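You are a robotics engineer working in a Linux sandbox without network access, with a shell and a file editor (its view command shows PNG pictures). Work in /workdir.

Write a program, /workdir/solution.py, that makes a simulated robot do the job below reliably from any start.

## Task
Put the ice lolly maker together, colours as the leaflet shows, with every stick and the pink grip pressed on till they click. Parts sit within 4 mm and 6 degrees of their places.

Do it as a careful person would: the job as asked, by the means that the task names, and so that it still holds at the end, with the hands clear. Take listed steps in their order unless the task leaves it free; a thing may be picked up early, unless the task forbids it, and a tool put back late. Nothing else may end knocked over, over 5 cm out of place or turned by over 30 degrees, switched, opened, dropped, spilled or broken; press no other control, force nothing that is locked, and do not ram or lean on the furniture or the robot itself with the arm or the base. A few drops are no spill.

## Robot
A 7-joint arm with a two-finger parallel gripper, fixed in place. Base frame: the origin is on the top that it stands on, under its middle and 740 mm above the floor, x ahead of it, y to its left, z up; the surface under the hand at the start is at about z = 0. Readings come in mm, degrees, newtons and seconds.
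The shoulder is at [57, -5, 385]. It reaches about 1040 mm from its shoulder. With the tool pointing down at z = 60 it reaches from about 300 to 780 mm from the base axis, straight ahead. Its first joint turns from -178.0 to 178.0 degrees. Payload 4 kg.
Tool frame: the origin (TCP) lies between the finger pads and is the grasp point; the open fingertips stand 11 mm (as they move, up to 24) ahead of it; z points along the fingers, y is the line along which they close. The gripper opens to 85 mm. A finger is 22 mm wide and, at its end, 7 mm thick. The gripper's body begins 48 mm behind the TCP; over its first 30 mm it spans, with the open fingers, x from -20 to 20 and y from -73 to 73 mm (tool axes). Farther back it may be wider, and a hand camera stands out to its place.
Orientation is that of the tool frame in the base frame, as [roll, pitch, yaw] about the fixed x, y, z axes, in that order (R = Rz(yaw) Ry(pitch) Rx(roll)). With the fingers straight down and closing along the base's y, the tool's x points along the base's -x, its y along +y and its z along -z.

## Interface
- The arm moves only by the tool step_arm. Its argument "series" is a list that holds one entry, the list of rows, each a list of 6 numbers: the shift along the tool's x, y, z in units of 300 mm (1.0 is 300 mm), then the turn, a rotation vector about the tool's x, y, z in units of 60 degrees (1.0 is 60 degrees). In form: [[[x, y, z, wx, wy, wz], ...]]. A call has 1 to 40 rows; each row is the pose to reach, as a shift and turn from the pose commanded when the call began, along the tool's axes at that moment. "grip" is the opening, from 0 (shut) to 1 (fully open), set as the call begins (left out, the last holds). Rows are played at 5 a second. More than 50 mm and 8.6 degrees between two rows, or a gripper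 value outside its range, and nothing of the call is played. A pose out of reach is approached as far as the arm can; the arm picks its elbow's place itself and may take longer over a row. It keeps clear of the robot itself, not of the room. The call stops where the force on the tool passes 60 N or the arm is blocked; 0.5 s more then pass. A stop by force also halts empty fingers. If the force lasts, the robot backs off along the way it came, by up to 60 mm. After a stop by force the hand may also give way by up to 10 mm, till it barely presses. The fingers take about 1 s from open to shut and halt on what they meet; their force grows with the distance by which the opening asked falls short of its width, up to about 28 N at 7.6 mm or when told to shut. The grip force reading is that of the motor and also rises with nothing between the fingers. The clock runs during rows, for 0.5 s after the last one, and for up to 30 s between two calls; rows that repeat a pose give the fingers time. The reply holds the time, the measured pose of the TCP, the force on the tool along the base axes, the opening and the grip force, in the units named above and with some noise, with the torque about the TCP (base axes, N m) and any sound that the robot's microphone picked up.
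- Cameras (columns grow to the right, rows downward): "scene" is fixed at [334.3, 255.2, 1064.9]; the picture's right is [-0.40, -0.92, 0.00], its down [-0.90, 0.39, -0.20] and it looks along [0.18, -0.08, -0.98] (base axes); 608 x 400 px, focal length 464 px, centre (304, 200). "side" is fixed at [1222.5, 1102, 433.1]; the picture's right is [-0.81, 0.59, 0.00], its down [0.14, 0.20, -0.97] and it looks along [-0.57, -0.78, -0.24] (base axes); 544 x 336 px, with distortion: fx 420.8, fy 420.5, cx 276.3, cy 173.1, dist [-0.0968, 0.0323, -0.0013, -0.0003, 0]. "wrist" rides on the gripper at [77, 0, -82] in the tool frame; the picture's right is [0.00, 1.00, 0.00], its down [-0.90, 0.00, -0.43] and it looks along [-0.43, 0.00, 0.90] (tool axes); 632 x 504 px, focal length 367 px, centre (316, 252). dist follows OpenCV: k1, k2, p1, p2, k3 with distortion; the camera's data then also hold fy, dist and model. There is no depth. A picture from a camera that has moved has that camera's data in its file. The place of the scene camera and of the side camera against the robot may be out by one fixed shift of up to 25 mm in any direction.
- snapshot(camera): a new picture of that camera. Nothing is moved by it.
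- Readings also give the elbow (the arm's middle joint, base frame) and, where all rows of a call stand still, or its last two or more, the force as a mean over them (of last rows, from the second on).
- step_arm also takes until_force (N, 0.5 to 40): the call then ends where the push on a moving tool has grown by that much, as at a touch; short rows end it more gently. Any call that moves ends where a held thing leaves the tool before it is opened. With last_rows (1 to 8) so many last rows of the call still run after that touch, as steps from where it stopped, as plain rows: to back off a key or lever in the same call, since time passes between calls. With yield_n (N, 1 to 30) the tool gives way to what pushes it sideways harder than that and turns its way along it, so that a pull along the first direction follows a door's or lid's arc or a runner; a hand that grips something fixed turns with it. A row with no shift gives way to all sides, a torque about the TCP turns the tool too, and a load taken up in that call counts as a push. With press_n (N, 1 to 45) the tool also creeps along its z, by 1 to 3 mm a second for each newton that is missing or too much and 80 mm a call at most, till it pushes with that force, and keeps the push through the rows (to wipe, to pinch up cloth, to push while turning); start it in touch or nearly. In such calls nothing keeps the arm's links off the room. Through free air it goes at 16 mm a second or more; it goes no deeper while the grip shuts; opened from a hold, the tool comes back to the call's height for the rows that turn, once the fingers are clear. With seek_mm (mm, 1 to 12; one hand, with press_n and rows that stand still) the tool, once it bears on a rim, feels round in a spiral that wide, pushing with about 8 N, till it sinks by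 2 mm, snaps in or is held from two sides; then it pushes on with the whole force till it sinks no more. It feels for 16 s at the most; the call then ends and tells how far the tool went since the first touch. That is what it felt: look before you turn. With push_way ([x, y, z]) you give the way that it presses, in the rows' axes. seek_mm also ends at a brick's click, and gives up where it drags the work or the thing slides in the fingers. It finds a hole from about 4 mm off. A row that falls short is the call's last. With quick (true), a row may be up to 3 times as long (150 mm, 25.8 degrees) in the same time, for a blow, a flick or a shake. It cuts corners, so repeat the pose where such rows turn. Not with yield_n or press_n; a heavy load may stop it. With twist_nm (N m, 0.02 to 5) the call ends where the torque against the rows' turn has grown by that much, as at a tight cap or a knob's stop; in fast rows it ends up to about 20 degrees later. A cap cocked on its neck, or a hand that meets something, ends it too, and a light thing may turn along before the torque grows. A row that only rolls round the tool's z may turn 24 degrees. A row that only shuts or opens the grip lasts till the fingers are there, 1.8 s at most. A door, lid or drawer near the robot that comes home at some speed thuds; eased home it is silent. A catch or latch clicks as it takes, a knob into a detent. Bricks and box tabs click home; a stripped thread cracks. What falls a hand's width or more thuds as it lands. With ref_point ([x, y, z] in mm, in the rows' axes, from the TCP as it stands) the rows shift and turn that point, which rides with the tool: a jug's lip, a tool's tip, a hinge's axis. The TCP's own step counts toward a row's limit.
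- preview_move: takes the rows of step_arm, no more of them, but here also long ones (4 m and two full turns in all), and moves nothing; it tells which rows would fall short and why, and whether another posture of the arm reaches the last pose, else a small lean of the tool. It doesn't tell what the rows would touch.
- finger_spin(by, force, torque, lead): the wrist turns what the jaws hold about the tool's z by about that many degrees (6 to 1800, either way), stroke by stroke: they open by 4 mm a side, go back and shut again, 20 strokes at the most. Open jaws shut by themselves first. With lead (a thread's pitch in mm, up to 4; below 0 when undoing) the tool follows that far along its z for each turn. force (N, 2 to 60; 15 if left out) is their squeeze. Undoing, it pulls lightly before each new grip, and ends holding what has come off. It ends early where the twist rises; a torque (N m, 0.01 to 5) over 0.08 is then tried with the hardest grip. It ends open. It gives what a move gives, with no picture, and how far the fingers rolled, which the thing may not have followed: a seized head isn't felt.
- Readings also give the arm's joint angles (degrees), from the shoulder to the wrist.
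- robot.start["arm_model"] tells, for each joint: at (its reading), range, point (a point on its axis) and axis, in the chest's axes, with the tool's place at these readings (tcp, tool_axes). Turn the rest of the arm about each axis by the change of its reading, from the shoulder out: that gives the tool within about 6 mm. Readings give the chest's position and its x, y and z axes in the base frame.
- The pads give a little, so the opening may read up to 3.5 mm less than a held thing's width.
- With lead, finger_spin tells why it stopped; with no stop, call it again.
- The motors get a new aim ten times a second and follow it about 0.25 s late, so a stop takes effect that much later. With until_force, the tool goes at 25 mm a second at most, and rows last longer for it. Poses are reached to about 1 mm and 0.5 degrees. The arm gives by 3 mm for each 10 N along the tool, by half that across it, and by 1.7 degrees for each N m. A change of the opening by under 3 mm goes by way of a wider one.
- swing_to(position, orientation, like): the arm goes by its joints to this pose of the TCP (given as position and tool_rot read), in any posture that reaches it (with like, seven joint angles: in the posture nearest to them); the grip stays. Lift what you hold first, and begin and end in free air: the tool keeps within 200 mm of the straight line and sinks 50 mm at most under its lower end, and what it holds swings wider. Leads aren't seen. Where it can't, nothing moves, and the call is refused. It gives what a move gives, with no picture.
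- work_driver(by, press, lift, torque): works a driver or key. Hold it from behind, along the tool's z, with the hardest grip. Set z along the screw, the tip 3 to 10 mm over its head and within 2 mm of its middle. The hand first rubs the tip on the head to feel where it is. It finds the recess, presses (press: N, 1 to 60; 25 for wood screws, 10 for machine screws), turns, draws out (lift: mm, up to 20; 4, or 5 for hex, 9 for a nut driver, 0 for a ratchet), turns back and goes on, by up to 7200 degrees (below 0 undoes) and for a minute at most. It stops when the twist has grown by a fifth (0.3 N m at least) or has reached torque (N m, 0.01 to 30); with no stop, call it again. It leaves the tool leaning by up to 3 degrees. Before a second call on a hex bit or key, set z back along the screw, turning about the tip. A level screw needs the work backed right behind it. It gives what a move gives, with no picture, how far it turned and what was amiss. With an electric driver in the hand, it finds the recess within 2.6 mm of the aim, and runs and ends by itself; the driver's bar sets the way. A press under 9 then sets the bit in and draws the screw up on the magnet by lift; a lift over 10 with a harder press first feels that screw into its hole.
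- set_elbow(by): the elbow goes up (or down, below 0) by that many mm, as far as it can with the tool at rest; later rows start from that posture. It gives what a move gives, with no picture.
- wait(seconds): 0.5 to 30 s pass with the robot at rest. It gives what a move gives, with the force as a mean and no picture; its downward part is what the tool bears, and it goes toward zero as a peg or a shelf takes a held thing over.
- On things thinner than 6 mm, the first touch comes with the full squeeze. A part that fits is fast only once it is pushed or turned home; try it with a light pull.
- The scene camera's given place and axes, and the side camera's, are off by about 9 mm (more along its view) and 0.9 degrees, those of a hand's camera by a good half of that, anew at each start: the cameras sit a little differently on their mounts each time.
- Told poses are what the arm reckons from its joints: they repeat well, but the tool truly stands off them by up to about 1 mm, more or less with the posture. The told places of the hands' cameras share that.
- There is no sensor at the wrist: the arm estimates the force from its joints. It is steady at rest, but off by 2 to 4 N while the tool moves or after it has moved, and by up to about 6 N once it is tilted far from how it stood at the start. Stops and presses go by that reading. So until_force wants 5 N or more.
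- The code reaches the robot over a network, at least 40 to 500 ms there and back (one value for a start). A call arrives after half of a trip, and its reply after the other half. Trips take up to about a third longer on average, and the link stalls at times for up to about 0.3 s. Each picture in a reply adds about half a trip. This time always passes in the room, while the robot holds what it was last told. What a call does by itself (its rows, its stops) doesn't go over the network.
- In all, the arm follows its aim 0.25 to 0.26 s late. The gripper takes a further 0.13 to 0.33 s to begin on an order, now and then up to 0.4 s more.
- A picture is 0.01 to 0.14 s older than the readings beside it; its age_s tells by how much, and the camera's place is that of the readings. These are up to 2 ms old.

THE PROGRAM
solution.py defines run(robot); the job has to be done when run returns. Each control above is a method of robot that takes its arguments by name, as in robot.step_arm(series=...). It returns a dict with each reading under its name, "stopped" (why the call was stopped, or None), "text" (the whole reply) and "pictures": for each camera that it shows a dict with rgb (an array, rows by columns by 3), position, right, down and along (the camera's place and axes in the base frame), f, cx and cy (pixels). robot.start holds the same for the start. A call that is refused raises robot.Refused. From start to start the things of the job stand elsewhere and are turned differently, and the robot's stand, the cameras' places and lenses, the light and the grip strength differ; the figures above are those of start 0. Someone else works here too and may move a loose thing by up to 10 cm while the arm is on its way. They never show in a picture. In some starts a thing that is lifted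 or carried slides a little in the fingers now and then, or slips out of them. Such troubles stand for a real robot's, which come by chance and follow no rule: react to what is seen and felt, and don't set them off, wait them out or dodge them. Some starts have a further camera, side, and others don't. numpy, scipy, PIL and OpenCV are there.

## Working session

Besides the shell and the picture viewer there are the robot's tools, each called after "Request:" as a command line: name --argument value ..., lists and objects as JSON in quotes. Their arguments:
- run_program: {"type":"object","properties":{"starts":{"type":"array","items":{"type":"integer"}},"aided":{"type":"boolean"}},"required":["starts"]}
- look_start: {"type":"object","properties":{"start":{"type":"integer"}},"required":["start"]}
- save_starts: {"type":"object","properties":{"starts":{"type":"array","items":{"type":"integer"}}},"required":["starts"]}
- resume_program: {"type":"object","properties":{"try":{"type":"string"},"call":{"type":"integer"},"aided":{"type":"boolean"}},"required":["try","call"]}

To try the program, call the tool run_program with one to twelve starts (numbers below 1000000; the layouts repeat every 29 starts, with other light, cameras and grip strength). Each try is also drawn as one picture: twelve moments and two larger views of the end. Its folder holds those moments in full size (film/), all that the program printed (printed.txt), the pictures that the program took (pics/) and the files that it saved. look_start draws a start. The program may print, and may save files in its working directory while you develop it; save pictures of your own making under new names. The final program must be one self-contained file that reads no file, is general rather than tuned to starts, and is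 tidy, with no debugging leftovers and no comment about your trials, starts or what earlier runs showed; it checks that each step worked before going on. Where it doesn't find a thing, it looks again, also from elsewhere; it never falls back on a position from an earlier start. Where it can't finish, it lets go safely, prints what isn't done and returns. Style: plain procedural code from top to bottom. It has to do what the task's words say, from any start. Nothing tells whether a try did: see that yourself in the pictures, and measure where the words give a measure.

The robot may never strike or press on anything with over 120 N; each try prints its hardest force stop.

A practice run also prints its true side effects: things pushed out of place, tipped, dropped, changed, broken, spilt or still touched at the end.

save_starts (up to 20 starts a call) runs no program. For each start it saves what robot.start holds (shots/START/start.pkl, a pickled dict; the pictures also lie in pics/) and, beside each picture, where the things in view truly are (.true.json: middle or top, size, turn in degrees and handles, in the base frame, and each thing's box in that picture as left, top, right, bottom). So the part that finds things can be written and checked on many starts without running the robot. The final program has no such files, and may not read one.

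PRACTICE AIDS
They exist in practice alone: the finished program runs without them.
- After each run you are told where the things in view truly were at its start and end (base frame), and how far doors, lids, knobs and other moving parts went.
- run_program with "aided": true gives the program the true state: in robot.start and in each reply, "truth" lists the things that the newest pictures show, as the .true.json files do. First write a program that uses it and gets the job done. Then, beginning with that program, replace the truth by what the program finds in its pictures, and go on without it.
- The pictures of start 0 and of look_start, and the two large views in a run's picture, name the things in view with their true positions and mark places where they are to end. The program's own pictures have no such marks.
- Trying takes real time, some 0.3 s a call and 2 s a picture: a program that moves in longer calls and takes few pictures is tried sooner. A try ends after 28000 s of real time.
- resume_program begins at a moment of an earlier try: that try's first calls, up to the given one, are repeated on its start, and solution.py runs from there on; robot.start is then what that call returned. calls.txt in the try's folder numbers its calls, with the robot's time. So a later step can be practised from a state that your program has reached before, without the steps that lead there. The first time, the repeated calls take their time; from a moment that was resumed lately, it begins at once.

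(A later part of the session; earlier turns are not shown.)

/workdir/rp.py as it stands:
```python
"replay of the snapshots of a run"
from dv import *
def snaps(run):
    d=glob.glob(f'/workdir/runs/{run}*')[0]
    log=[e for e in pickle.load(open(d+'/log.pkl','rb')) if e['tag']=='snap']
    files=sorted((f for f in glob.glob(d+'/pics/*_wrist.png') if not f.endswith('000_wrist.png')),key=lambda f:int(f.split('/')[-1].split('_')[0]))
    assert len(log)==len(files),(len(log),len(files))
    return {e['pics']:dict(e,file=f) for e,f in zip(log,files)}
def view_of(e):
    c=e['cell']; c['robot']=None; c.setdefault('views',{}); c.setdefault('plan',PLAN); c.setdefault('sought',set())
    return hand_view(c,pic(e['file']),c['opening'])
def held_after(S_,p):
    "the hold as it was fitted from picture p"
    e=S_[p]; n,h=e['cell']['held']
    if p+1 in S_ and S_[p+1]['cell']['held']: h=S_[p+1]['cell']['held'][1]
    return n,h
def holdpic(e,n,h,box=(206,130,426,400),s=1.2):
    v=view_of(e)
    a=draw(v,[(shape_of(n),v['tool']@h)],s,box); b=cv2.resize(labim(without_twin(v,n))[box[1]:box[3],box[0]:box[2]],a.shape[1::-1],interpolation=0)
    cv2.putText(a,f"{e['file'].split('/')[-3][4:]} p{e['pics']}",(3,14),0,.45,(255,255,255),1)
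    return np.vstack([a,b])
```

```bash
cd /workdir && cat src/p5_plan*
```

```text
# ---------------------------------------------------------------- choosing grasps

# The ways to hold a part: the height and the turn of a frame midway between two faces (its y across them), their
# distance, their half sizes along its x and z, the points aimed at on them, the greatest lean of the hand, and a cost.
# With those that cost less than 1, the part can also be put in its seat.
HOLDS = {
    "deck": [(15, (0, 0, 90), 40, (8, 10), [(0, -1)], 48, 0), (15, (0, 0, 0), 22.2, (17, 10), [(0, -1)], 48, 0)],
    "mould": [(74, (0, 0, 0), 27.7, (14, 6), [(0, 0)], 128, 0), (74, (0, 0, 90), 50.1, (5, 6), [(0, 0)], 128, 0.5),
              (45, (0, 0, 90), 41.5, (4, 15), [(0, 0)], 128, 2), (45, (0, 0, 0), 22.7, (10, 15), [(0, 0)], 128, 2),
              (15, (0, 0, 90), 38, (4, 15), [(0, 0), (0, -9)], 176, 3),
              (15, (0, 0, 0), 20.7, (10, 15), [(0, 0), (0, -9)], 176, 3)],
    "stick": [(22, (0, 0, 0), 12, (7, 16), [(0, -7), (0, -1), (0, 5)], 128, 0),
              (22, (0, 0, 90), 24.3, (1, 16), [(0, -7), (0, -1), (0, 5)], 128, 0.3),
              (2, (0, 0, 90), 52, (6, 2), [(0, 0)], 128, 1),
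              (-28, (0, 0, 90), 12.4, (0.5, 20), [(0, 6), (0, -12)], 144, 2),
              (-28, (0, 0, 0), 2, (6, 20), [(0, 6), (0, -12)], 144, 4),
              (-1, (90, 0, 0), 10, (18, 10), grid((-23, -12, 12, 23), (-9, 0, 9)), 176, 2)],
    "grip": [(21, (0, 0, 0), 22, (17, 19), [(0, 3), (0, 11)], 128, 0), (48, (0, 0, 0), 18.2, (30, 4), [(0, 0)], 128, 0.5),
             (48, (0, 0, 90), 72, (4, 4), [(0, 0)], 128, 0.9), (19, (0, 0, 90), 40, (8, 17), [(0, -5)], 128, 2)],
}
RESTS = {"deck": [(0, 0, 0)], "mould": [(0, 0, 0), (86.6, 0, 0), (0, 84.1, 0)],
         "stick": [(102.5, 0, 0), (0, 110.5, 0)], "grip": [(0, 0, 0), (90, 0, 0)]}
ENTRY = {"deck": 62, "mould": 78, "stick": 66, "grip": 36}
STANDOFF, RELEASE_GAP = 70, 8
GRASPS = {}


def chosen(table, index):
    return {key: column[index] for key, column in table.items()}


def joined(tables):
    return {key: np.concatenate([table[key] for table in tables]) for key in tables[0]}


def thinned(grasps, count):
    """The cheapest grasps that differ clearly from each other."""
    hands = grasps["hand"]
    return chosen(grasps, spaced(np.c_[70 * hands[:, :3, 1], 70 * hands[:, :3, 2], hands[:, :3, 3] / 2],
                                 -grasps["cost"], 8, count))


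def hand_room(grasps, pose, gap, offsets, boxes):
    """The least clearance of each grasp's hand, opened by the gap, along offsets from the part's pose."""
    rooms = np.zeros(len(grasps["width"]))
    offsets = np.broadcast_to(offsets, (len(rooms),) + np.shape(offsets)[-2:])
    for width in np.unique(grasps["width"]):
        balls, every = hand_balls(min(width + gap, FULL_OPENING)), np.flatnonzero(grasps["width"] == width)
        for some in np.array_split(every, 1 + len(every) // 400):
            points = apply(pose @ grasps["hand"][some], balls[:, :3])[:, None] + offsets[some][:, :, None]
            rooms[some] = clearance(points, balls[:, 3], boxes, 10).min(1)
    return rooms


def grasps_of(name):
    """All the grasps in which the pads cover enough of a part and the hand keeps clear of it.

    hand is the tool's pose in the part's frame as the fingers close, and firm is that pose once they have closed.
    """
    if kind_of(name) not in GRASPS:
        found = []
        for height, turn, width, (half_x, half_z), aims, most, cost in HOLDS[kind_of(name)]:
            heading, lean, aim, depth = grid((0, 180), span(most, 8), range(len(aims)), (-2, 0.5, 3, 6, 10, 14)).T
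            hands = hand_pose(np.insert(aims, 1, 0, axis=1)[aim.astype(int)], heading, lean)
            hands = hands @ frame(np.outer(depth - fingertip(width), UP))
            face = grid(np.linspace(-half_x, half_x, 13), [0], np.linspace(-half_z, half_z, 21))
            x, _, z = np.moveaxis(apply(inv(hands), face), -1, 0)
            covered = (abs(x) < PAD_WIDTH / 2) & (z < fingertip(width)) & (z > fingertip(width) - PAD_LENGTH)
            weights = covered / np.maximum(covered.sum(1, keepdims=True), 1)
            extent = np.sqrt(np.maximum(weights @ np.square(face).sum(1) - np.square(weights @ face).sum(1), 0))
            overlap = np.where(covered, np.minimum(fingertip(width) - z, PAD_WIDTH / 2 - abs(x)), 0).max(1)
            costs = cost + 6 * np.square(np.maximum(1 - extent / 7, 0)) + 1.5 * np.maximum(5 - overlap, 0)
            costs += 3 * np.maximum(1 - covered.mean(1) / 0.6, 0)
            if cost < 1:
                costs += np.square(lean / 70) + abs(weights @ face[:, 0]) / 4
            hands = frame((0, 0, height), turn) @ hands
            grasps = dict(hand=hands, firm=hands, width=np.full(len(hands), float(width)), cost=costs,
                          seats=np.full(len(hands), cost < 1))
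            clear = hand_room(grasps, np.eye(4), 3, [[0, 0, 0]], shape_of(name)["boxes"]) > 1.2
            found.append(chosen(grasps, clear & (extent > 2.5) & (overlap > 2)))
        GRASPS[kind_of(name)] = joined(found)
    return GRASPS[kind_of(name)]


def askew(grasps):
    """The grasps with the hand turned a little, so that the part turns as the fingers close on it."""
    pivot = frame((0, 0, 18))
    return joined([dict(grasps, hand=grasps["hand"] @ pivot @ about(axis, angle) @ inv(pivot),
                        cost=grasps["cost"] + abs(angle) / 7)
                   for axis, size in (("x", 12), ("x", 26), ("z", 20)) for angle in (-size, size)])


def others(cell, name):
    """The boxes of all but this part, the board's plank and the bench top."""
    return [box for box in obstacles(cell, [name]) if box[1] is not BOARD[0][1] and box[1] is not BENCH[0][1]]


def path_cost(cell, name, grasps, pose, gap, offsets, margin):
    """A cost for how near each grasp's hand comes to other things along the offsets; infinite if too near."""
    offsets = np.broadcast_to(offsets, (len(grasps["width"]),) + np.shape(offsets)[-2:])
    floors = placed(cell["board"], [BOARD[0], BENCH[0]])
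    cost = np.zeros(len(offsets))
    for steps in (slice(0, 1), slice(1, None)):
        for boxes, least, ample in ((floors, 1.5, 3), (others(cell, name), margin, 9)):
            open_ = np.flatnonzero(np.isfinite(cost))
            if len(open_) and offsets[:, steps].size:
                room = hand_room(chosen(grasps, open_), pose, gap, offsets[open_, steps], boxes)
                near = np.where(room < least, np.inf, 4 * np.square(np.maximum(1 - room / ample, 0)))
                cost[open_] = np.maximum(cost[open_], near)
    return cost


def arm_cost(cell, paths, cost):
    """Adds the cost of the easiest posture along each path of hand poses, and of repeats; also gives the joints."""
    change = abs(paths[:, 1, None] - np.reshape(cell["tried"], (-1, 4, 4)))
    repeats = ((change[..., :3, 3].max(-1) < 20) & (change[..., :3, :3].max((-1, -2)) < 0.3)).sum(1)
    joints, cost = np.zeros(paths.shape[:2] + (7,)), cost + 3 * np.square(repeats)
    open_ = np.flatnonzero(np.isfinite(cost))
    if len(open_):
        joints[open_], extra = choose_postures(paths[open_])
        elbow, wrist, _ = arm_chain(joints[open_])
        links = np.linspace(elbow, wrist, 5, axis=2)
        room = clearance(links, 55, obstacles(cell)[len(ROBOT_FOOT) - 1:]).min(1)
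        cost[open_] += np.where(room > 10, extra, np.inf) + np.power((180 - tilt(paths[open_, -1])) / 70, 3)
    return cost, joints


def ways_out(cell, name, pose):
    """Paths of offsets along which a part can be taken from where it lies, the simplest first."""
    straight_up = np.outer(np.linspace(0, ENTRY[kind_of(name)] + 10, 7), UP)
    if tilt(pose) < 30 and any(norm((slot - pose)[:2, 3]) < 20 for slot in slots(cell, name)):
        return [straight_up]
    skin, boxes = apply(pose, shape_of(name)["skin"]), others(cell, name)
    least = min(clearance(skin, 0, boxes), 1.5 if name != DECK else 15) - 1
    slides = [spot(about("z", angle), (length, 0, 0)) + 4 * UP
              for length in (12, 28, 48, 75) for angle in range(0, 360, 30)]
    found = []
    for slide in [0 * UP] + slides:
        path = np.vstack([np.linspace(0 * UP, slide, 16), np.linspace(slide, slide + 70 * UP, 16)[1:]])
        if clearance(skin + path[:, None], 0, boxes).min() > least:
            found.append(path[::5])
    return found[:6] or [straight_up]


def taking(cell, name, pose, grasps, margin):
    """The ways to take a part from this pose, coming in along the fingers or from above: a table with costs."""
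    shut = grasps["cost"] + path_cost(cell, name, grasps, pose, 0, [[0, 0, 0]], margin)
    grasps = chosen(dict(grasps, cost=shut), np.repeat(np.flatnonzero(np.isfinite(shut)), 2))
    hands, count = pose @ grasps["hand"], len(grasps["cost"])
    way_in = -STANDOFF * hands[:, :3, 2]
    way_in[1::2] = STANDOFF * UP
    offsets = way_in[:, None] * np.array([0, 0.11, 0.26, 0.43, 0.7, 1])[:, None]
    entering, gaps, own = np.full(count, np.inf), np.zeros(count), placed(pose, shape_of(name)["boxes"])
    for gap, extra in ((18, 0), (9, 1.5)):
        open_ = np.flatnonzero(entering > extra)
        open_ = open_[hand_room(chosen(grasps, open_), pose, gap, offsets[open_], own) > 1]
        cost = extra + path_cost(cell, name, chosen(grasps, open_), pose, gap, offsets[open_], margin)
        better = cost < entering[open_]
        entering[open_[better]], gaps[open_[better]] = cost[better], gap
    leaving, way_out = np.full(count, np.inf), np.zeros((count, 7, 3))
    for rank, path in enumerate(ways_out(cell, name, pose)):
        open_ = np.flatnonzero(np.isfinite(entering) & (leaving > 1 + rank))
        cost = rank + path_cost(cell, name, chosen(grasps, open_), pose, 0, path[1:], margin) / 2
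        better = cost < leaving[open_]
        leaving[open_[better]], way_out[open_[better]] = cost[better], path
    paths = shifted(np.repeat(hands[:, None], 4, 1), np.stack([way_in, 0 * way_in, way_out[:, 3], way_out[:, 6]], 1))
    sight = unit(spot(inv(paths[:, 0] @ cell["mount"]), spot(pose, shape_of(name)["core"])))
    cost = grasps["cost"] + entering + leaving + np.where(sight[:, 2] < 0.87, 2.5, 0) + 0.5 * (np.arange(count) % 2)
    cost, joints = arm_cost(cell, paths, cost)
    return chosen(dict(grasps, cost=cost, gap=gaps, way_in=way_in, way_out=way_out, joints=joints[:, 0]),
                  np.isfinite(cost))


def putting(cell, name, goal, grasps, margin):
    """For each grasp, the best way to bring the part down onto the goal or its twin: a table with costs."""
    grasps, count = dict(grasps, hand=grasps["firm"]), len(grasps["width"])
    plans = dict(cost=np.full(count, np.inf), goal=np.zeros((count, 4, 4)), joints=np.zeros((count, 7)))
    offsets = np.outer(np.linspace(0, ENTRY[kind_of(name)], 5), UP)
    for twin in (goal, goal @ about("z", 180)):
        paths = shifted(np.repeat((twin @ grasps["hand"])[:, None], 2, 1), offsets[[-1, 0]])
        cost, joints = arm_cost(cell, paths, path_cost(cell, name, grasps, twin, RELEASE_GAP, offsets, margin))
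        better = cost < plans["cost"]
        plans["cost"][better], plans["goal"][better], plans["joints"][better] = cost[better], twin, joints[better, 0]
    return plans


def fit_for_seat(cell, name, margin):
    """The grasps with which a part can be put in its place, with that cost added."""
    grasps = chosen(grasps_of(name), grasps_of(name)["seats"])
    goal = shifted(place_of(cell, name), (2 if kind_of(name) == "mould" else 0) * UP)
    cost = grasps["cost"] + putting(cell, name, goal, grasps, margin)["cost"]
    return chosen(dict(grasps, cost=cost), np.isfinite(cost))


def best_of(plans):
    """The cheapest row of a table, or None."""
    return chosen(plans, plans["cost"].argmin()) if np.isfinite(plans["cost"]).any() else None


# ---------------------------------------------------------------- setting parts down on the way

def free_places(cell, name, count=2):
    """Level places within easy reach that show bare wood and have room all round."""
    size = np.ptp(shape_of(name)["skin"], axis=0).max() / 2
    local = grid(*(np.arange(low + size + 30, high, 25) for low, high in (BENCH_X, BENCH_Y)), [0])
    points = apply(cell["board"], local)
    points[:, 2] = [floor_under(cell, point) for point in points]
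    ring = spot(about("z", np.arange(0, 360, 30)), (1, 0, 0))
    round_it = points[:, None] + np.vstack([ring * size / 2, ring * (size + 20)])
    wood = np.zeros(round_it.shape[:2], bool)
    for view in cell["overview"]:
        pixels, depth = project(view, round_it)
        wood |= np.isin(labels_at(view, pixels), [LABEL[colour] for colour in WOOD]) & (depth > 50)
    edge = abs((abs(local[:, :2]) - BOARD[0][1][:2]).max(1))
    room = clearance(points[:, None] + 30 * UP, 0, others(cell, name), 200) - size
    reach = norm(points[:, :2] - SHOULDER[:2], axis=1)
    cost = abs(reach - 520) / 60 + np.maximum(130 - room, 0) / 25 + np.maximum(size + 90 - edge, 0) / 40
    cost += norm(points - cell["poses"][STAND][:3, 3], axis=1) / 500
    cost += np.maximum(170 - (local[:, :2] - BENCH_CORNER).min(1), 0) / 30
    cost[(wood.mean(1) < 0.95) | (edge < size + 12) | (room < 25)] = np.inf
    return points[spaced(points, -cost, 150, count)]


def stages(cell, name, in_rack=True):
    """Groups of like poses in which a part can be set down: in free holes of its rack, and on the bench."""
    taken = [pose[:3, 3] for other, pose in cell["poses"].items() if other != name]
    groups = [[slot] for slot in rack_slots(cell, name) if in_rack and norm(taken - slot[:3, 3], axis=1).min() > 45]
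    shape, places = shape_of(name), free_places(cell, name)
    for turn in RESTS[kind_of(name)] if len(places) else []:
        rest = frame(turn=turn) @ frame(np.negative(shape["core"]))
        rest[2, 3] -= apply(rest, np.vstack(shape["solids"] + shape["rims"]) * [1, 1, bool(shape["solids"])])[:, 2].min()
        groups.append([shifted(about("z", heading) @ rest, place) for place in places for heading in range(0, 360, 30)])
    return groups


def good_stages(cell, name, onward, margin):
    """The stages from which one of the onward grasps can take the part, each with the cost of that."""
    found = []
    for group in stages(cell, name):
        cost = onward["cost"] + path_cost(cell, name, onward, group[0], 9, [[0, 0, 0]], margin)
        grasps = thinned(dict(onward, cost=cost), 16)
        rated = [(taking(cell, name, pose, grasps, margin)["cost"].min(initial=np.inf), pose) for pose in group]
        found += sorted(rated, key=lambda stage: stage[0])[:10]
    return [stage for stage in found if np.isfinite(stage[0])]


def staging(cell, name, grasps, options, margin):
    """For each grasp, the best way to set the part down on one of the stages: a table with costs."""
    tables = []
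    for cost, pose in options:
        plans = putting(cell, name, shifted(pose, 2 * UP), grasps, margin)
        tables.append(dict(plans, cost=plans["cost"] + cost))
    count = len(grasps["cost"])
    return chosen(joined(tables), count * np.argmin([table["cost"] for table in tables], 0) + np.arange(count))


def plan_staging(cell, name, options, margin):
    """The best way to take a part from where it lies to one of the stages, or None."""
    best = None
    for grasps in (grasps_of(name), askew(grasps_of(name))) if options else ():
        takes = thinned(taking(cell, name, cell["poses"][name], grasps, margin), 60)
        plan = best_of(dict(takes, cost=takes["cost"] + staging(cell, name, takes, options, margin)["cost"]))
        if plan and (not best or plan["cost"] < best["cost"]):
            best = dict(plan, stages=options)
        if best and best["cost"] < 9 + min(cost for cost, _ in options):
            break
    return best


# ---------------------------------------------------------------- parts that are hard to get at

def can_take(cell, name, pose):
    return any(len(taking(cell, name, pose, grasps, 0.5)["cost"]) for grasps in (grasps_of(name), askew(grasps_of(name))))


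def plan_clearing(cell, name):
    """The part to set down elsewhere, this one or a loose one in its way, and how to take it; or None."""
    pose = cell["poses"][name]
    gaps = {other: clearance(apply(pose, shape_of(name)["skin"]), 0, placed(there, shape_of(other)["boxes"]), 100)
            for other, there in cell["poses"].items() if other not in cell["seated"] and other != name}
    for other in [name] + sorted((other for other in gaps if gaps[other] < 80), key=gaps.get):
        rest = {third: there for third, there in cell["poses"].items() if third != other}
        if gaps.get(other, 0) < 25 or can_take(dict(cell, poses=rest), name, pose):
            anywhere = [(0, stage) for group in stages(cell, other, other == name) for stage in group]
            staged = plan_staging(cell, other, anywhere, 0.5)
            if staged:
                return other, staged
    return None


def shifts(cell, name):
    """The level shifts that a part is free to make and that leave it no worse off, with a cost for where each ends."""
    pose, shape = cell["poses"][name], shape_of(name)
    skin, core = apply(pose, shape["skin"]), spot(pose, shape["core"])
    boxes = [box for box in obstacles(cell, [name]) if corners(box)[:, 2].max() > skin[:, 2].min() + 3]
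    ways = np.vstack([0 * UP] + [spot(about("z", np.arange(0, 360, 20)), (length, 0, 0)) for length in (35, 75)])
    path = skin + np.linspace(0.1 * ways, ways, 10, axis=1)[:, :, None]
    overlap = min(clearance(skin, 0, boxes), 2) - clearance(path, 0, boxes).min(1)
    columns = path[:, -1, :, None] + np.outer(np.arange(0, 80, 10), UP)
    cost = (60 - clearance(columns, 0, boxes, 60).mean(1)) / 4 + np.maximum(overlap, 0)
    cost += np.square((norm((core + ways - SHOULDER)[:, :2], axis=1) - 520) / 100)
    cost += np.maximum(120 - (apply(inv(cell["board"]), core + ways)[:, :2] - BENCH_CORNER).min(1), 0) / 5
    useful = (overlap < 4) & (cost < cost[0] + 1) & ways.any(1)
    return ways[useful], cost[useful]


def plan_push(cell, name):
    """The best way to push a part into the open with the shut fingers, or None."""
    pose, shape = cell["poses"][name], shape_of(name)
    skin, core = apply(pose, shape["skin"]), spot(pose, shape["core"])
    ways, ends = shifts(cell, name)
    way, aside, rise, heading, lean = grid(range(len(ways)), span(32, 16), (4, 14, 30), range(0, 360, 30),
                                           (-25, 0, 25, 45)).T
    ways, ends = ways[way.astype(int)], ends[way.astype(int)]
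    ahead, left = unit(ways), np.cross(UP, unit(ways))
    tips = np.r_[core[:2], skin[:, 2].min()] + aside[:, None] * left + np.outer(rise, UP)
    along, across, above = np.einsum("ank,nmk->anm", [ahead, left, 0 * left + UP], skin - tips[:, None])
    behind = np.where((abs(across) < 16) & (above > -2), -along, 0).max(1) + PAD_WIDTH / 2 + 5
    tips += np.outer(PAD_WIDTH / 2 * np.sin(np.radians(abs(lean))), UP) - behind[:, None] * ahead
    hands = hand_pose(tips, heading, lean) @ frame((0, 0, -fingertip(0)))
    plans = dict(hand=inv(pose) @ hands, width=0 * way, gap=0 * way, way_in=0 * ways + STANDOFF * UP,
                 way=ways + 6 * ahead)
    offsets = np.concatenate([np.linspace(0 * ways, plans[end], 5, axis=1) for end in ("way_in", "way")], 1)
    met = ((abs(across) < 8) & (above > 3)).any(1)
    plans = chosen(dict(plans, offsets=offsets, cost=ends + abs(aside) / 8 + rise / 10 + abs(lean) / 20), met)
    plans = chosen(plans, hand_room(plans, pose, 0, plans["offsets"][:, :3], placed(pose, shape["boxes"])) > 1.5)
    cost = plans["cost"] + path_cost(cell, name, plans, pose, 0, plans["offsets"], 1)
    paths = shifted(np.repeat((pose @ plans["hand"])[:, None], 3, 1), plans["offsets"][:, [4, 0, 9]])
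    cost, joints = arm_cost(cell, paths, cost)
    for index in spaced(plans["way"], -cost, 30, 4):
        if can_take(cell, name, shifted(pose, plans["way"][index])):
            cost[index] -= 10
            break
    return best_of(dict(plans, cost=cost, joints=joints[:, 0]))
```

```bash
cd /workdir && sed -n 1,270p src/p6_task*
```

```text
# ---------------------------------------------------------------- keeping track of the parts

def seen_well(cell, view, name, pose):
    view, blockers = without_twin(view, name), obstacles(cell, [name])
    good, bad = agreement(view, name, pose, blockers)
    sharp, count = sharpness(view, name, pose, blockers)
    return good > max(45, 1.5 * bad) or good > 20 and count > 40 and sharp > 0.65 * count


def refit(cell, name, expected, views, spread, reach=8, starts=(), pivot=None):
    """Fits a part from where it is expected and from other starts; gives the best fit and its merit, at most 1."""
    views, blockers = [without_twin(view, name) for view in views], obstacles(cell, [name])
    skin = shape_of(name)["skin"]
    usual = sum(sharpness(view, name, expected, blockers)[1] for view in views)
    schedules = [(3, 3, 2, 2)] + [(reach, 0.7 * reach, 0.5 * reach, 4, 3, 2, 2)] * (reach > 3)
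    fits = [fit_pose(views, name, start, blockers, reaches, spread, pivot)
            for start in (expected, *starts) for reaches in schedules]
    best = -np.inf, expected, 0
    for pose in [expected] + fits:
        sharp, count = sum(sharpness(view, name, pose, blockers) for view in views)
        moved = np.log1p(np.square(apply(pose, skin) - apply(expected, skin)).sum(1).mean() / 3)
        score = (sharp - 0.35 * count - 4 * moved) / (0.325 * (usual + count) + 5) - 0.02 * moved
        best = max(best, (score, pose, sharp / (count + 5)), key=lambda fit: fit[0])
    return best[1:]


def adopt(cell, name, pose, views):
    """Keeps a part's pose and the newest views that bear it out."""
    cell["poses"][name] = pose
    cell["views"][name] = [view for view in views if seen_well(cell, view, name, pose)][-4:]


def take_stock(cell):
    """Surveys the bench and finds as many of the parts as the views show."""
    views, found = survey(cell), {}
    views += read_leaflet(cell)
    for view in views:
        view["poses"] = cell["poses"]
    for loose in (False, True):
        for name in PARTS:
            pose = None if name in cell["poses"] else recognise(cell, views, name, loose)
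            if pose is not None:
                cell["poses"][name] = found[name] = pose
    for view in views:
        view["poses"] = dict(cell["poses"])
    for name, pose in found.items():
        adopt(cell, name, pose, views)


def forget(cell, name, place=None):
    """Drops a part's pose, and keeps where to begin looking for it."""
    pose = cell["poses"].pop(name, None)
    cell["seated"].discard(name)
    cell["sought"].discard(name)
    cell["last_seen"][name] = spot(pose, shape_of(name)["core"]) if place is None else place


def examine(cell, name, place, views):
    """Looks at a place from several sides and recognises the part there; tells whether that worked."""
    for slant in (0, 35, 50, 50):
        things = [name], place + grid((-20, 20), (-20, 20), (5, 20))
        views = views + [look(cell, place, 230, views, things=things, slant=slant)]
        pose = recognise(cell, views, name)
        if pose is not None:
            place = spot(pose, shape_of(name)["core"])
            if sum(seen_well(cell, view, name, pose) for view in views) >= 2:
                views = [view for view in views if seen_well(cell, view, name, pose)]
                adopt(cell, name, refit(cell, name, pose, views, (4, 4, 4, 5, 5, 5))[0], views)
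                return True
    return False


def places_to_search(cell, name):
    """Where a part was last, where the scene camera sees its colour, and then all over the bench."""
    if name in cell["last_seen"]:
        yield cell["last_seen"][name]
    for row in (-30, 150, -250):
        yield from sightings(cell, [without_twin(scene_view(cell), name)], name, 2 if row == -30 else 1)
        yield from apply(cell["board"], grid((300, 0, -300, 550, -480), [row], [BOARD_TOP]))


def search(cell, name, effort=None):
    """Finds a part whose pose isn't known; with a limit to the places to look at, it may stay unknown."""
    cell["sought"].add(name)
    for place in islice(places_to_search(cell, name), effort):
        try:
            view = look(cell, place, 350)
            pose = recognise(cell, [view], name)
            hints = [spot(pose, shape_of(name)["core"])] if pose is not None else []
            hints += list(sightings(cell, [without_twin(view, name)], name, 1))
            if hints and examine(cell, name, hints[0], [view]):
                return
        except Trouble:
            continue
    if effort is None:
        raise Defeat(f"the {name} is nowhere to be seen")


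def follow(cell, name, view):
    """Refines a part's pose with a new view; tells whether the view leaves it where it was."""
    pose, blockers = cell["poses"][name], obstacles(cell, [name])
    if agreement(without_twin(view, name), name, pose, blockers).sum() < (150 if name == DECK else 35):
        return True
    alone, _ = refit(cell, name, pose, [view], (3, 3, 1, 3, 3, 5), 12)
    distance, angle = apart(alone, pose, shape_of(name)["core"])
    if distance > 4 or angle > 8 or not seen_well(cell, view, name, alone):
        return False
    views = cell["views"][name] + [view]
    both, _ = refit(cell, name, pose, views, (2, 2, 2, 2, 2, 3), 3, [alone])
    if seen_well(cell, view, name, both):
        adopt(cell, name, both, views)
    else:
        adopt(cell, name, alone, [view])
    return True


def off_place(cell, name):
    """How far a part is beside its place, how far above it, and by how much it is turned."""
    pose, place, core = cell["poses"][name], place_of(cell, name), shape_of(name)["core"]
    offset = spot(pose, core) - spot(place, core)
    return norm(offset[:2]), offset[2], apart(pose, place)[1]


def settle(cell, *names):
    """Notes parts as seated, and sets all the seated ones exactly on what carries them."""
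    cell["seated"].update(names)
    cell["poses"][DECK] = nearest_twin(cell["poses"][DECK], cell["poses"][STAND])
    for name in cell["seated"] - {STAND, DECK}:
        cell["poses"][name] = place_of(cell, name)


def showing(cell, views, name):
    """Of the points on top of a part that should be in sight, how many have its colour and how many another."""
    shape, pose, counts = shape_of(name), cell["poses"][name], np.zeros(len(LABELS))
    skin = shape["skin"]
    points = apply(pose, skin if name == DECK else skin[skin[:, 2] >= 0.25 * skin[:, 2].max()] * [0.8, 0.8, 0.95])
    for view in views:
        in_sight = ~hidden(points, view["camera"][:3, 3], obstacles(cell, [name]))
        labels = labels_at(without_twin(view, name), project(view, points[in_sight])[0])
        counts += np.bincount(labels, minlength=len(LABELS))
    counts[[LABEL["hand"], LABEL["twin"], LABEL["other"]]] = 0
    return counts[LABEL[colour_of(name)]], counts.sum() - counts[LABEL[colour_of(name)]]


def inspect(cell):
    """Looks at the lolly maker from three sides and forgets the parts that aren't seen in their places."""
    middle, views = spot(cell["poses"][STAND], (0, 0, 100)), []
    for _ in range(3):
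        views.append(look(cell, middle, 300, views, slant=40))
    for name in reversed(PARTS):
        covered = kind_of(name) == "mould" and colour_of(name) + " stick" in cell["seated"]
        if name in cell["seated"] and not covered:
            own, other = showing(cell, views, name)
            if other > own + 2:
                print(f"The {name} isn't seen in its place.")
                forget(cell, name)
    if cell["popped"]:
        print("A part was heard to come loose: all that click are pressed again.")
        cell["seated"] = {name for name in cell["seated"] if kind_of(name) not in CLICKING}
        cell["popped"] = False


def relocate(cell):
    """Finds the seated deck where it has moved to, and takes the board and all on it to have moved along."""
    before = cell["poses"][DECK]
    forget(cell, DECK)
    search(cell, DECK)
    now = nearest_twin(cell["poses"][DECK], before)
    if abs(now - before)[2, 3] > 3 or tilt(now) > 3:
        raise Defeat("the lolly maker has been knocked out of its place")
    change = level_pose(now) @ inv(level_pose(before))
    for name, pose in cell["poses"].items():
        if name != DECK and floor_under(cell, pose[:3, 3]) > BOARD_TOP / 2:
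            cell["poses"][name] = change @ pose
    cell["board"] = change @ cell["board"]
    settle(cell, DECK)


# ---------------------------------------------------------------- handling

TOUCH_FORCE, PRESS_FORCE = 8, 16


def slide(cell, pose, force, step=12):
    """Moves to a pose until the push grows by the force; gives the distance that is left."""
    if move(cell, pose, step, until_force=force):
        return 0
    return norm(cell["tool"][:3, 3] - pose[:3, 3])


def withdraw(cell):
    """Takes the hand back from where it is by about a finger's length."""
    ways = exits(cell, cell["aim"], cell["joints"], obstacles(cell))
    move(cell, min(ways, key=lambda way: abs(way[2] - 80))[0], step=20)


def check_grip(cell):
    """Raises where the fingers have lost what they held."""
    if cell["held"] and cell["opening"] < 0.8:
        name, held = cell["held"]
        cell["held"] = None
        place = spot(cell["tool"] @ held, shape_of(name)["core"])
        forget(cell, name, np.r_[place[:2], BOARD_TOP])
        raise Trouble(f"the {name} has slipped out of the fingers")


def measure_hold(cell, guesses=()):
    """Finds how the part sits in the fingers; gives the view."""
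    check_grip(cell)
    name, held = cell["held"]
    view = snapshot(cell)
    pads, expected = view["tool"] @ frame((0, 0, 14)), view["tool"] @ held
    starts = [view["tool"] @ guess for guess in guesses]
    pose, merit = refit(cell, name, expected, [view], (1.2, 0.7, 1.2, 0.6, 2.5, 0.6), 12, starts, pads)
    for slips, reach in ((grid((-5, 0, 5), (-4, 0, 6, 12, 19, 26), (-32, -16, -7, 0, 7, 16, 32)), 16),
                         (grid((-1.5, 0, 1.5), (-2, 0, 2), (-4, 0, 4)), 3)):
        if merit < 0.75:
            starts = pads @ frame(np.insert(slips[:, :2], 1, 0, axis=1)) @ about("y", slips[:, 2]) @ inv(pads) @ pose
            pose, merit = refit(cell, name, expected, [view], (2.5, 0.7, 2.5, 1.5, 4, 1.5), reach, starts, pads)
    cell["hold_known"] = merit > (0.45 if abs(cell["opening"] - cell["width"]) < 3 else 0.7)
    if cell["hold_known"]:
        cell["held"] = name, inv(view["tool"]) @ pose
    view["poses"][name] = view["tool"] @ cell["held"][1]
    return view


def reach_for(cell, name, plan):
    """Brings the hand near a part and makes sure that the part is still there; gives the hand's pose at the part."""
    cell["tried"].append(cell["poses"][name] @ plan["hand"])
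    set_fingers(cell, plan["width"] + plan["gap"])
    travel(cell, shifted(cell["poses"][name] @ plan["hand"], plan["way_in"]), plan["joints"])
    if not follow(cell, name, snapshot(cell)):
        forget(cell, name)
        raise Trouble(f"the {name} isn't where it was")
    hand = cell["poses"][name] @ plan["hand"]
    forget(cell, name)
    move(cell, shifted(hand, 0.8 * plan["way_in"]), step=20, rest=0)
    return hand


def push(cell, name, plan):
    """Pushes a part along with the shut fingers."""
    hand = reach_for(cell, name, plan)
    if slide(cell, hand, TOUCH_FORCE, 4) < 3:
        slide(cell, shifted(hand, plan["way"]), TOUCH_FORCE, 4)
        cell["last_seen"][name] += (cell["tool"] - hand)[:3, 3]
        move(cell, shifted(cell["tool"], -5 * unit(plan["way"])), rest=0)
    withdraw(cell)


def pick(cell, name, plan):
    """Takes a part as planned and lifts it clear."""
    hand = reach_for(cell, name, plan)
    if slide(cell, shifted(hand, 0.15 * plan["way_in"]), TOUCH_FORCE) > 0 or slide(cell, hand, TOUCH_FORCE, 2) > 2:
        move(cell, shifted(hand, plan["way_in"]), step=20)
        raise Trouble(f"the fingers met something on their way to the {name}")
    set_fingers(cell, 0)
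    if not max(0.8, plan["width"] - 9) < cell["opening"] < plan["width"] + 5:
        set_fingers(cell, plan["width"] + plan["gap"])
        move(cell, shifted(hand, plan["way_in"]), step=20)
        raise Trouble(f"the fingers didn't close on the {name} as they should")
    cell.update(held=(name, inv(plan["firm"])), width=plan["width"], stages=plan.get("stages"), refusals=0,
                hold_known=False, pressed=False)
    for offset in plan["way_out"][[3, 6]]:
        if slide(cell, shifted(hand, offset), 20, 20) > 5:
            pause(cell)
            check_grip(cell)
            move(cell, hand, step=10, until_force=TOUCH_FORCE)
```

```bash
cd /workdir && sed -n 271,520p src/p6_task*; cat t_leaf.py; cat dbg.py
```

```text
            set_fingers(cell, plan["width"] + plan["gap"])
            cell["held"] = None
            move(cell, shifted(hand, plan["way_in"]), step=20)
            raise Trouble(f"the {name} doesn't come free")
    measure_hold(cell, [inv(plan["hand"])])


def held_grasp(cell):
    """A table with the grasp that the hand has now."""
    hands = inv(cell["held"][1])[None]
    return dict(hand=hands, firm=hands, width=np.array([cell["opening"]]), cost=np.zeros(1))


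def bring_above(cell, plan):
    """Carries the part to above its goal and measures the hold there; gives the view if the hold is still the same."""
    name, held = cell["held"]
    cell["tried"].append(plan["goal"] @ inv(held))
    travel(cell, shifted(plan["goal"] @ inv(held), ENTRY[kind_of(name)] * UP), plan["joints"])
    cell["tried"].pop()
    view = measure_hold(cell)
    distance, angle = apart(cell["held"][1], held, shape_of(name)["core"])
    return view if distance < 3 and angle < 4 else None


def let_go(cell):
    """Opens the fingers, takes the hand back and looks where the part has come to rest."""
    name, held = cell["held"]
    pose = cell["tool"] @ held
    move(cell, cell["tool"], rest=0)
    set_fingers(cell, cell["opening"] + RELEASE_GAP)
    cell["held"], cell["poses"][name] = None, pose
    withdraw(cell)
    view = snapshot(cell)
    starts = [nearest_twin(slot, pose) for slot in slots(cell, name) if apart(slot, pose)[0] < 40]
    fitted, _ = refit(cell, name, pose, [view], (3, 3, 2, 4, 4, 4), 14, starts)
    view["poses"][name] = fitted if seen_well(cell, view, name, fitted) else pose
    adopt(cell, name, view["poses"][name], [view])


def press_down(cell, hand):
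    """Pushes the hand down past this pose until it bears, and feels round for the way in if nothing has clicked."""
    if not cell["clicked"]:
        slide(cell, shifted(hand, -12 * UP), PRESS_FORCE, 1)
    check_grip(cell)
    if not cell["clicked"]:
        down = -cell["aim"][2, :3]
        reply = cell["robot"].step_arm(series=[[[0] * 6] * 3], press_n=PRESS_FORCE + 4, seek_mm=6,
                                       push_way=down.tolist())
        note(cell, reply, None)


def insert(cell, plan):
    """Lowers the held part into its place, and presses it home if it is to click."""
    name, kind = cell["held"][0], kind_of(cell["held"][0])
    view = bring_above(cell, plan)
    if view is None or not cell["hold_known"]:
        return
    if name != DECK:
        if not follow(cell, DECK, view):
            return relocate(cell)
        settle(cell)
    hand = nearest_twin(place_of(cell, name), plan["goal"]) @ inv(cell["held"][1])
    above = shifted(hand, ENTRY[kind] * UP)
    move(cell, above, step=20)
    cell["clicked"] = False
    left = slide(cell, shifted(hand, 8 * UP), PRESS_FORCE if kind == "stick" else TOUCH_FORCE, 3)
    check_grip(cell)
    if left > max(ENTRY[kind] - 35, 3) and not cell["clicked"]:
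        move(cell, above, step=20)
        cell["refusals"] += 1
        raise Trouble(f"the {name} doesn't go in")
    if kind in CLICKING:
        press_down(cell, hand)
    elif not left:
        slide(cell, shifted(hand, UP), TOUCH_FORCE, 2)
    check_grip(cell)
    let_go(cell)
    if kind in CLICKING and cell["clicked"]:
        settle(cell, name)


def press_home(cell, name):
    """Presses with the shut fingers on top of a part that stands in its place but hasn't clicked."""
    place, top = place_of(cell, name), np.vstack(shape_of(name)["solids"])[:, 2].max()
    hands = place @ hand_pose((0, 0, top + fingertip(0)), np.arange(0, 360, 90))
    balls, ways = hand_balls(0), np.outer((60, 0), UP)
    room = clearance(apply(hands, balls[:, :3]), balls[:, 3], obstacles(cell, [name]))
    cost, joints = arm_cost(cell, shifted(np.repeat(hands[:, None], 2, 1), ways), np.where(room > 2, -room / 20, np.inf))
    if not np.isfinite(cost).any():
        raise Trouble(f"there is no way to press on the {name}")
    hand = hands[cost.argmin()]
    set_fingers(cell, 0)
    travel(cell, shifted(hand, ways[0]), joints[cost.argmin(), 0])
    cell["clicked"] = False
    if not slide(cell, shifted(hand, 3 * UP), PRESS_FORCE, 3):
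        slide(cell, shifted(hand, -12 * UP), PRESS_FORCE, 1)
    home = cell["clicked"] or abs(cell["tool"][2, 3] - hand[2, 3]) < 1.5
    move(cell, shifted(hand, ways[0]), step=20)
    if not home:
        raise Trouble(f"the {name} doesn't click")
    settle(cell, name)


def set_down(cell, plan):
    """Puts the held part on a stage."""
    if bring_above(cell, plan) is not None:
        hand = plan["goal"] @ inv(cell["held"][1])
        move(cell, shifted(hand, ENTRY[kind_of(cell["held"][0])] * UP), step=20)
        if not slide(cell, shifted(hand, 8 * UP), TOUCH_FORCE):
            slide(cell, shifted(hand, -1.5 * UP), TOUCH_FORCE - 2, 1.5)
        check_grip(cell)
        let_go(cell)


def stage_options(cell, name):
    """Lists of stages for the held part: the planned ones, those that lead on to its place, any, and as it hangs."""
    if cell["stages"] and cell["hold_known"]:
        yield cell["stages"]
    if carrier_of(name) in cell["seated"] and cell["hold_known"]:
        yield good_stages(cell, name, fit_for_seat(cell, name, 2), 2)
    yield [(0, pose) for group in stages(cell, name, cell["hold_known"]) for pose in group]
    balls = hand_and_load(cell)
    yield [(0, hand_pose(place + (balls[:, 2] + balls[:, 3]).max() * UP, heading) @ cell["held"][1])
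           for place in free_places(cell, name) for heading in range(0, 360, 60)]


def deliver(cell, due):
    """Puts the held part in its place if it is due and the grasp allows that, or else on a stage."""
    name, grasp = cell["held"][0], held_grasp(cell)
    if name == due and cell["hold_known"] and not cell["stages"] and cell["refusals"] < 2:
        plan = best_of(putting(cell, name, shifted(place_of(cell, name), UP), grasp, 0.5))
        if plan:
            return insert(cell, plan)
    for options in filter(None, stage_options(cell, name)):
        for lift in (0, 4, 12):
            plan = best_of(staging(cell, name, grasp, [(cost, shifted(pose, lift * UP)) for cost, pose in options], 1))
            if plan:
                return set_down(cell, plan)
    raise Trouble(f"there is no place to put the {name} down")


def plan_pick(cell, name):
    """The part to take next on the way to putting this one in its place, and how to take it; or None."""
    for margin in (2, 0.5):
        onward = fit_for_seat(cell, name, margin)
        direct = best_of(taking(cell, name, cell["poses"][name], onward, margin))
        if direct and direct["cost"] < 9:
            return name, direct
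        staged = plan_staging(cell, name, good_stages(cell, name, onward, margin), margin)
        if direct and (not staged or direct["cost"] < staged["cost"] + 6):
            return name, direct
        if staged:
            return name, staged
    return plan_clearing(cell, name)


# ---------------------------------------------------------------- the job

def next_action(cell, name):
    """Does what brings a part nearer to being seated, going by what has been seen and felt."""
    check_grip(cell)
    if cell["held"]:
        return deliver(cell, name)
    if name not in cell["poses"]:
        return search(cell, name)
    for other in PARTS:
        if other not in cell["poses"] and other not in cell["sought"]:
            return search(cell, other, 5)
    beside, above, angle = off_place(cell, name)
    if kind_of(name) in CLICKING and beside < 5 and above < 30 and angle < 12 and not cell["pressed"]:
        cell["pressed"] = True
        return press_home(cell, name)
    views = cell["views"][name]
    if len(views) < (2 if tilt(cell["poses"][name]) > 8 else 1):
        forget(cell, name)
        return examine(cell, name, cell["last_seen"][name], views)
    if kind_of(name) not in CLICKING and beside < 3 and abs(above) < 3 and angle < 5:
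        return settle(cell, name)
    taken = plan_pick(cell, name)
    if taken:
        return pick(cell, *taken)
    pushed = plan_push(cell, name)
    if pushed:
        return push(cell, name, pushed)
    forget(cell, name)
    raise Trouble(f"there is no way to get at the {name}")


def install(cell, name):
    """Does one step of the leaflet."""
    setbacks = 0
    cell.update(tried=[], pressed=False)
    for _ in range(40):
        if name in cell["seated"]:
            return
        try:
            next_action(cell, name)
        except Trouble as trouble:
            print(f"{name}: {trouble}")
            setbacks += 1
            if setbacks > 12:
                break
            pause(cell)
    raise Defeat(f"the {name} won't go in its place")


def give_up(cell):
    """Puts down what the hand holds and takes the hand clear."""
    for _ in range(3):
        try:
            check_grip(cell)
            if cell["held"]:
                deliver(cell, None)
        except Trouble:
            pause(cell)
    if cell["held"]:
        slide(cell, shifted(cell["aim"], (BOARD_TOP - cell["aim"][2, 3]) * UP), TOUCH_FORCE)
        let_go(cell)
    withdraw(cell)


def assemble(cell):
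    """Does the steps that are still to do, in their order, until a look at the whole shows all parts in place."""
    for _ in range(3 * len(PARTS)):
        to_do = [name for name in in_order(cell["plan"]) if name not in cell["seated"]]
        if to_do:
            install(cell, to_do[0])
        if len(to_do) <= 1 or cell["popped"]:
            inspect(cell)
            if cell["seated"].issuperset(PARTS):
                return
    raise Defeat("parts keep coming out of their places")


def run(robot):
    cell = new_cell(robot)
    try:
        take_stock(cell)
        assemble(cell)
        print("The lolly maker is put together.")
    except (Trouble, Defeat) as reason:
        print(f"Stopped: {reason}.")
        give_up(cell)
        print("Not in place:", ", ".join(name for name in PARTS if name not in cell["seated"]) or "not known")
"t_leaf.py: read the plan in all saved pictures that show it"
from rp import *
def one(d):
    try: S_=snaps(d)
    except Exception: return []
    out=[]
    for p,e in S_.items():
        c=e['cell']
        if 'leaflet' not in c or 'scene_error' not in c: continue
        pic_=c['leaflet']@FROM_ABOVE; j=json.load(open(e['file'][:-4]+'.json')); cam=told_camera(j)
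        P=apply(pic_,grid((-56,56),(-35,35),[10])); v=dict(camera=cam,focal=j['f'],centre=np.array([316,252])); px,dp=project(v,P)
        sight=unit(cam[:3,3]-pic_[:3,3])@pic_[:3,2]; dist=norm(cam[:3,3]-pic_[:3,3])
        if not((px>5).all() and (px<[627,500]).all() and dp.min()>50 and sight>0.55 and dist<420): continue
        if px[:,1].max()>330 and abs(px[:,0]-316).min()<230 or c['held'] or hidden(P,cam[:3,3],obstacles(c)).any(): continue
        r=plan_in(c,view_of(e)); out.append((d,p,'ok' if r and list(r)==list(COLOURS) and all((r[k]==PLAN[k]).all() for k in r) else 'WRONG' if r else 'none',round(dist),round(sight,2)))
        if len(out)>5: break
    return out
if __name__=='__main__':
    from multiprocessing import Pool
    with Pool(2) as p: R=sum(p.map(one,sorted(d[5:] for a in sys.argv[1:] for d in glob.glob(f'runs/{a}*'))),[])
    print(len(R),len({r[0] for r in R}),'runs',sum(r[2]=='ok' for r in R),'ok')
    for r in R:
        if r[2]!='ok': print(*r)


# ---- development only
import pickle as _pk, time as _time, traceback as _tb
_CZ = dict(stick=-6.5, mould=40, grip=28, deck=13)
_S = dict(truth={}, t=0, calls=0, pics=0, log=[], cell=None, swings=[], cpu=0)
_LOG = open("log.txt", "w")
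def _say(*a):
    print(f"[{_S['t']:5.0f} c{_S['calls']} p{_S['pics']}]", *a, file=_LOG, flush=True)
def _tn(n): return {'pale deck': 'pale blue deck plate', 'pink grip': 'pink carrying grip'}.get(n, n.replace(' ', ' lolly '))
def _err(name, pose):
    t = _S['truth'].get(_tn(name))
    if not t: return ''
    c = t.get('centre')
    return f"err {np.round(spot(pose, (0, 0, _CZ[kind_of(name)])) - c, 1).tolist()} dtilt {tilt(pose) - t.get('tilt', 0):.1f}" if c is not None else ''
class _Robot:
    def __init__(self, robot):
        self._r = robot; self.start = robot.start; self.Refused = robot.Refused
    def __getattr__(self, name):
        f = getattr(self._r, name)
        def call(**kw):
            try: r = f(**kw)
            except self.Refused as e:
                _say('   REFUSED', name, np.round(_S.get('q', 0)).tolist(), np.round(kw.get('like', 0)).tolist(), str(e)[:40]); raise
            _S['calls'] += 1
            if name == 'swing_to':
                dq = abs(np.array(r['joint angles']) - _S.get('q', r['joint angles'])).max(); off = abs(np.array(r['joint angles']) - kw['like']).max()
                _S['swings'].append((_S['calls'], dq, r['t'] - _S['t'], _time.process_time() - _S['cpu'], off))
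            _S['cpu'] = _time.process_time(); _S['q'] = r.get('joint angles', _S.get('q', self.start['joint angles']))
            _S['t'] = r.get('t', _S['t']); _S['pics'] += len(r.get('pictures') or {})
            if r.get('truth'):
                tr = r['truth']
                _S['truth'] = {x['name']: x for x in tr} if isinstance(tr, list) else tr
            heard = [l for l in r['text'].splitlines() if l.startswith('heard')]
            if kw.get('seek_mm'): _say('   SEEK', [l for l in r['text'].splitlines() if 'first touch' in l])
            if r.get('stopped') or heard or 'out of reach' in r['text']:
                _say('   !', name, str(r.get('stopped'))[:90], heard, 'OOR' * ('out of reach' in r['text']), r.get('wrist_force'))
            return r
        return call
def _wrap(fn, after=None, before=None):
    f = globals()[fn]
    def g(*a, **k):
        if before: before(*a, **k)
        try:
            r = f(*a, **k)
        except Trouble as e:
            _say(' TROUBLE in', fn, e); raise
        if after: after(r, *a, **k)
        return r
    globals()[fn] = g
def _desc(cell, name, pl):
    H = pl['firm']; T = cell['poses'][name] @ pl['hand']
    return f"{name} tilt {tilt(cell['poses'][name]):.0f} w{pl['width']:.1f} lean {180 - tilt(H):.0f} skew {norm(twist(inv(H) @ pl['hand'])[3:]):.0f} world {180 - tilt(T):.0f} gap {pl['gap']:.0f} cost {pl['cost']:.1f} slide {norm(pl['way_out'][3, :2]):.0f} {'STAGE' * ('stages' in pl)}"
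def _dump(cell, tag):
    keep = {k: v for k, v in cell.items() if k not in ('robot', 'views', 'overview')}
    _S['log'].append(dict(tag=tag, pics=_S['pics'], calls=_S['calls'], truth=_S['truth'], cell=_pk.loads(_pk.dumps(keep))))
_wrap('pick', before=lambda c, n, p: (_say('PICK', _desc(c, n, p)), _dump(c, 'pick ' + n)))
def _b_hold(c, g=()): _S['h0'] = c['held'][1] if c['held'] else None
def _a_hold(v, c, g=()):
    n, h = c['held']
    _say('  hold', n, f"op {c['opening']:.1f} merit {_S['merit']:.2f}", np.round(twist(frame((0, 0, -14)) @ h @ inv(_S['h0']) @ frame((0, 0, 14))), 1).tolist(), agreement(without_twin(v, n), n, v['tool'] @ h, obstacles(c)).round().tolist(), _err(n, v['tool'] @ h))
_wrap('refit', lambda r, *a, **k: _S.update(merit=r[1]))
_wrap('measure_hold', _a_hold, _b_hold)
def _b_up(c, n, v): _S['p0'] = c['poses'][n]
_wrap('follow', lambda r, c, n, v: _say('  follow', n, r, np.round(apart(c['poses'][n], _S['p0'], shape_of(n)['core']), 1).tolist(), len(c['views'][n]), agreement(without_twin(v, n), n, c['poses'][n], obstacles(c, [n])).round().tolist(), _err(n, c['poses'][n])), _b_up)
def _b_go(c): _S['n'] = c['held'][0]; _say('  release', 'force', c['force'].tolist())
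def _a_go(r, c):
    n = _S['n']; b = carrier_of(n)
    _say('  rest', n, f"tilt {tilt(c['poses'][n]):.0f}", np.round(apart(c['poses'][n], place_of(c, n), shape_of(n)['core']), 1).tolist() if b in c['seated'] else '', len(c['views'].get(n, [])), _err(n, c['poses'][n]))
_wrap('let_go', _a_go, _b_go)
_wrap('insert', before=lambda c, p: _say(' insert', f"{p['cost']:.1f}"))
_wrap('set_down', before=lambda c, p: _say(' set_down', f"{p['cost']:.1f} tilt {tilt(p['goal']):.0f}", np.round(spot(inv(c['board']), p['goal'][:3, 3])).tolist()))
_wrap('search', lambda r, c, n, e=None: n in c['poses'] and _say(' found', n, f"tilt {tilt(c['poses'][n]):.0f}", np.round(spot(inv(c['board']) @ c['poses'][n], shape_of(n)['core'])).tolist(), 'off', np.round(spot(c['poses'][n], shape_of(n)['core']) - c['last_seen'].get(n, 0))[:2].tolist(), _err(n, c['poses'][n])), lambda c, n, e=None: _say(' SEARCH', n))
_wrap('examine', lambda r, c, n, p, v: _say('  examine', n, r, _err(n, c['poses'][n]) if r else ''))
_wrap('take_stock', lambda r, c: _say('stock; missing', [n for n in PARTS if n not in c['poses']], twist(c['mount_error']).round(1).tolist()))
_wrap('snapshot', lambda r, c: _dump(c, 'snap'))
_wrap('press_home', before=lambda c, n: _say(' PRESS', n, np.round(off_place(c, n), 1).tolist()))
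_wrap('settle', lambda r, c, *n: n and _say(' SEATED', *n))
_wrap('showing', lambda r, c, v, n: r[1] > 0.3 * r[0] and _say(' showing', n, r))
_wrap('relocate', before=lambda c: _say(' RELOCATE'))
for _f in ('travel', 'deliver', 'plan_pick'): _wrap(_f)
_run = run
def run(robot):
    t0 = _time.time()
    try:
        _run(_Robot(robot))
    except Exception:
        _say(_tb.format_exc()); print(_tb.format_exc()[-600:])
    _say('END real', round(_time.time() - t0), 'cpu', round(_time.process_time()))
    print('t', _S['t'], 'real', round(_time.time() - t0), 'cpu', round(_time.process_time()))
    _pk.dump(_S['log'], open('log.pkl', 'wb')); np.save('swings.npy', np.array(_S['swings']))
def _b_drag(c, n, p):
    _S['d0'] = spot(c['poses'][n], shape_of(n)['core']); _say(' DRAG', n, f"tilt {tilt(c['poses'][n]):.0f} lean {180 - tilt(c['poses'][n] @ p['hand']):.0f} cost {p['cost']:.1f}", p['way'].round().tolist()); _dump(c, 'drag ' + n)
def _a_drag(r, c, n, p):
    t = _S['truth'].get(_tn(n), {}); _say('  dragged', (c['last_seen'][n] - _S['d0']).round().tolist())
_wrap('push', _a_drag, _b_drag)
_wrap('plan_in', lambda r, c, v: _say('  plan', r and list(r)))
```

```bash
cd /workdir && cat rp.py; ls runs | tail -40; ls runs/020_start62 runs/020_start62/pics | head -30; cat shots/0/*.true.json 2>/dev/null | head -c 300; ls shots/0 shots/0/pics
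```

```text
"replay of the snapshots of a run"
from dv import *
def snaps(run):
    d=glob.glob(f'/workdir/runs/{run}*')[0]
    log=[e for e in pickle.load(open(d+'/log.pkl','rb')) if e['tag']=='snap']
    files=sorted((f for f in glob.glob(d+'/pics/*_wrist.png') if not f.endswith('000_wrist.png')),key=lambda f:int(f.split('/')[-1].split('_')[0]))
    assert len(log)==len(files),(len(log),len(files))
    return {e['pics']:dict(e,file=f) for e,f in zip(log,files)}
def view_of(e):
    c=e['cell']; c['robot']=None; c.setdefault('views',{}); c.setdefault('plan',PLAN); c.setdefault('sought',set())
    return hand_view(c,pic(e['file']),c['opening'])
def held_after(S_,p):
    "the hold as it was fitted from picture p"
    e=S_[p]; n,h=e['cell']['held']
    if p+1 in S_ and S_[p+1]['cell']['held']: h=S_[p+1]['cell']['held'][1]
    return n,h
def holdpic(e,n,h,box=(206,130,426,400),s=1.2):
    v=view_of(e)
    a=draw(v,[(shape_of(n),v['tool']@h)],s,box); b=cv2.resize(labim(without_twin(v,n))[box[1]:box[3],box[0]:box[2]],a.shape[1::-1],interpolation=0)
    cv2.putText(a,f"{e['file'].split('/')[-3][4:]} p{e['pics']}",(3,14),0,.45,(255,255,255),1)
    return np.vstack([a,b])
013_start52
013_start53
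014_start32
014_start33
014_start35
014_start36
014_start40
014_start42
014_start45
014_start47
014_start50
014_start51
014_start54
014_start55
015_start0
016_start45
017_start45
018_start45
019_start61
019_start62
019_start64
019_start69
019_start71
019_start74
019_start76
019_start79
019_start80
019_start83
020_start62
020_start64
020_start69
020_start71
020_start74
020_start80
021_start36
021_start41
021_start61
021_start76
021_start79
021_start83
runs/020_start62:
calls.txt
film
film.png
log.pkl
log.txt
pics
printed.txt
solution.py
swings.npy

runs/020_start62/pics:
000_scene.json
000_scene.png
000_side.json
000_side.png
000_wrist.json
000_wrist.png
002_wrist.json
002_wrist.png
005_wrist.json
005_wrist.png
010_wrist.json
010_wrist.png
012_wrist.json
012_wrist.png
015_wrist.json
015_wrist.png
019_wrist.json
019_wrist.png
shots/0:
pics
start.pkl

shots/0/pics:
000_scene.json
000_scene.png
000_scene.true.json
000_side.json
000_side.png
000_side.true.json
000_wrist.json
000_wrist.png
000_wrist.true.json
```

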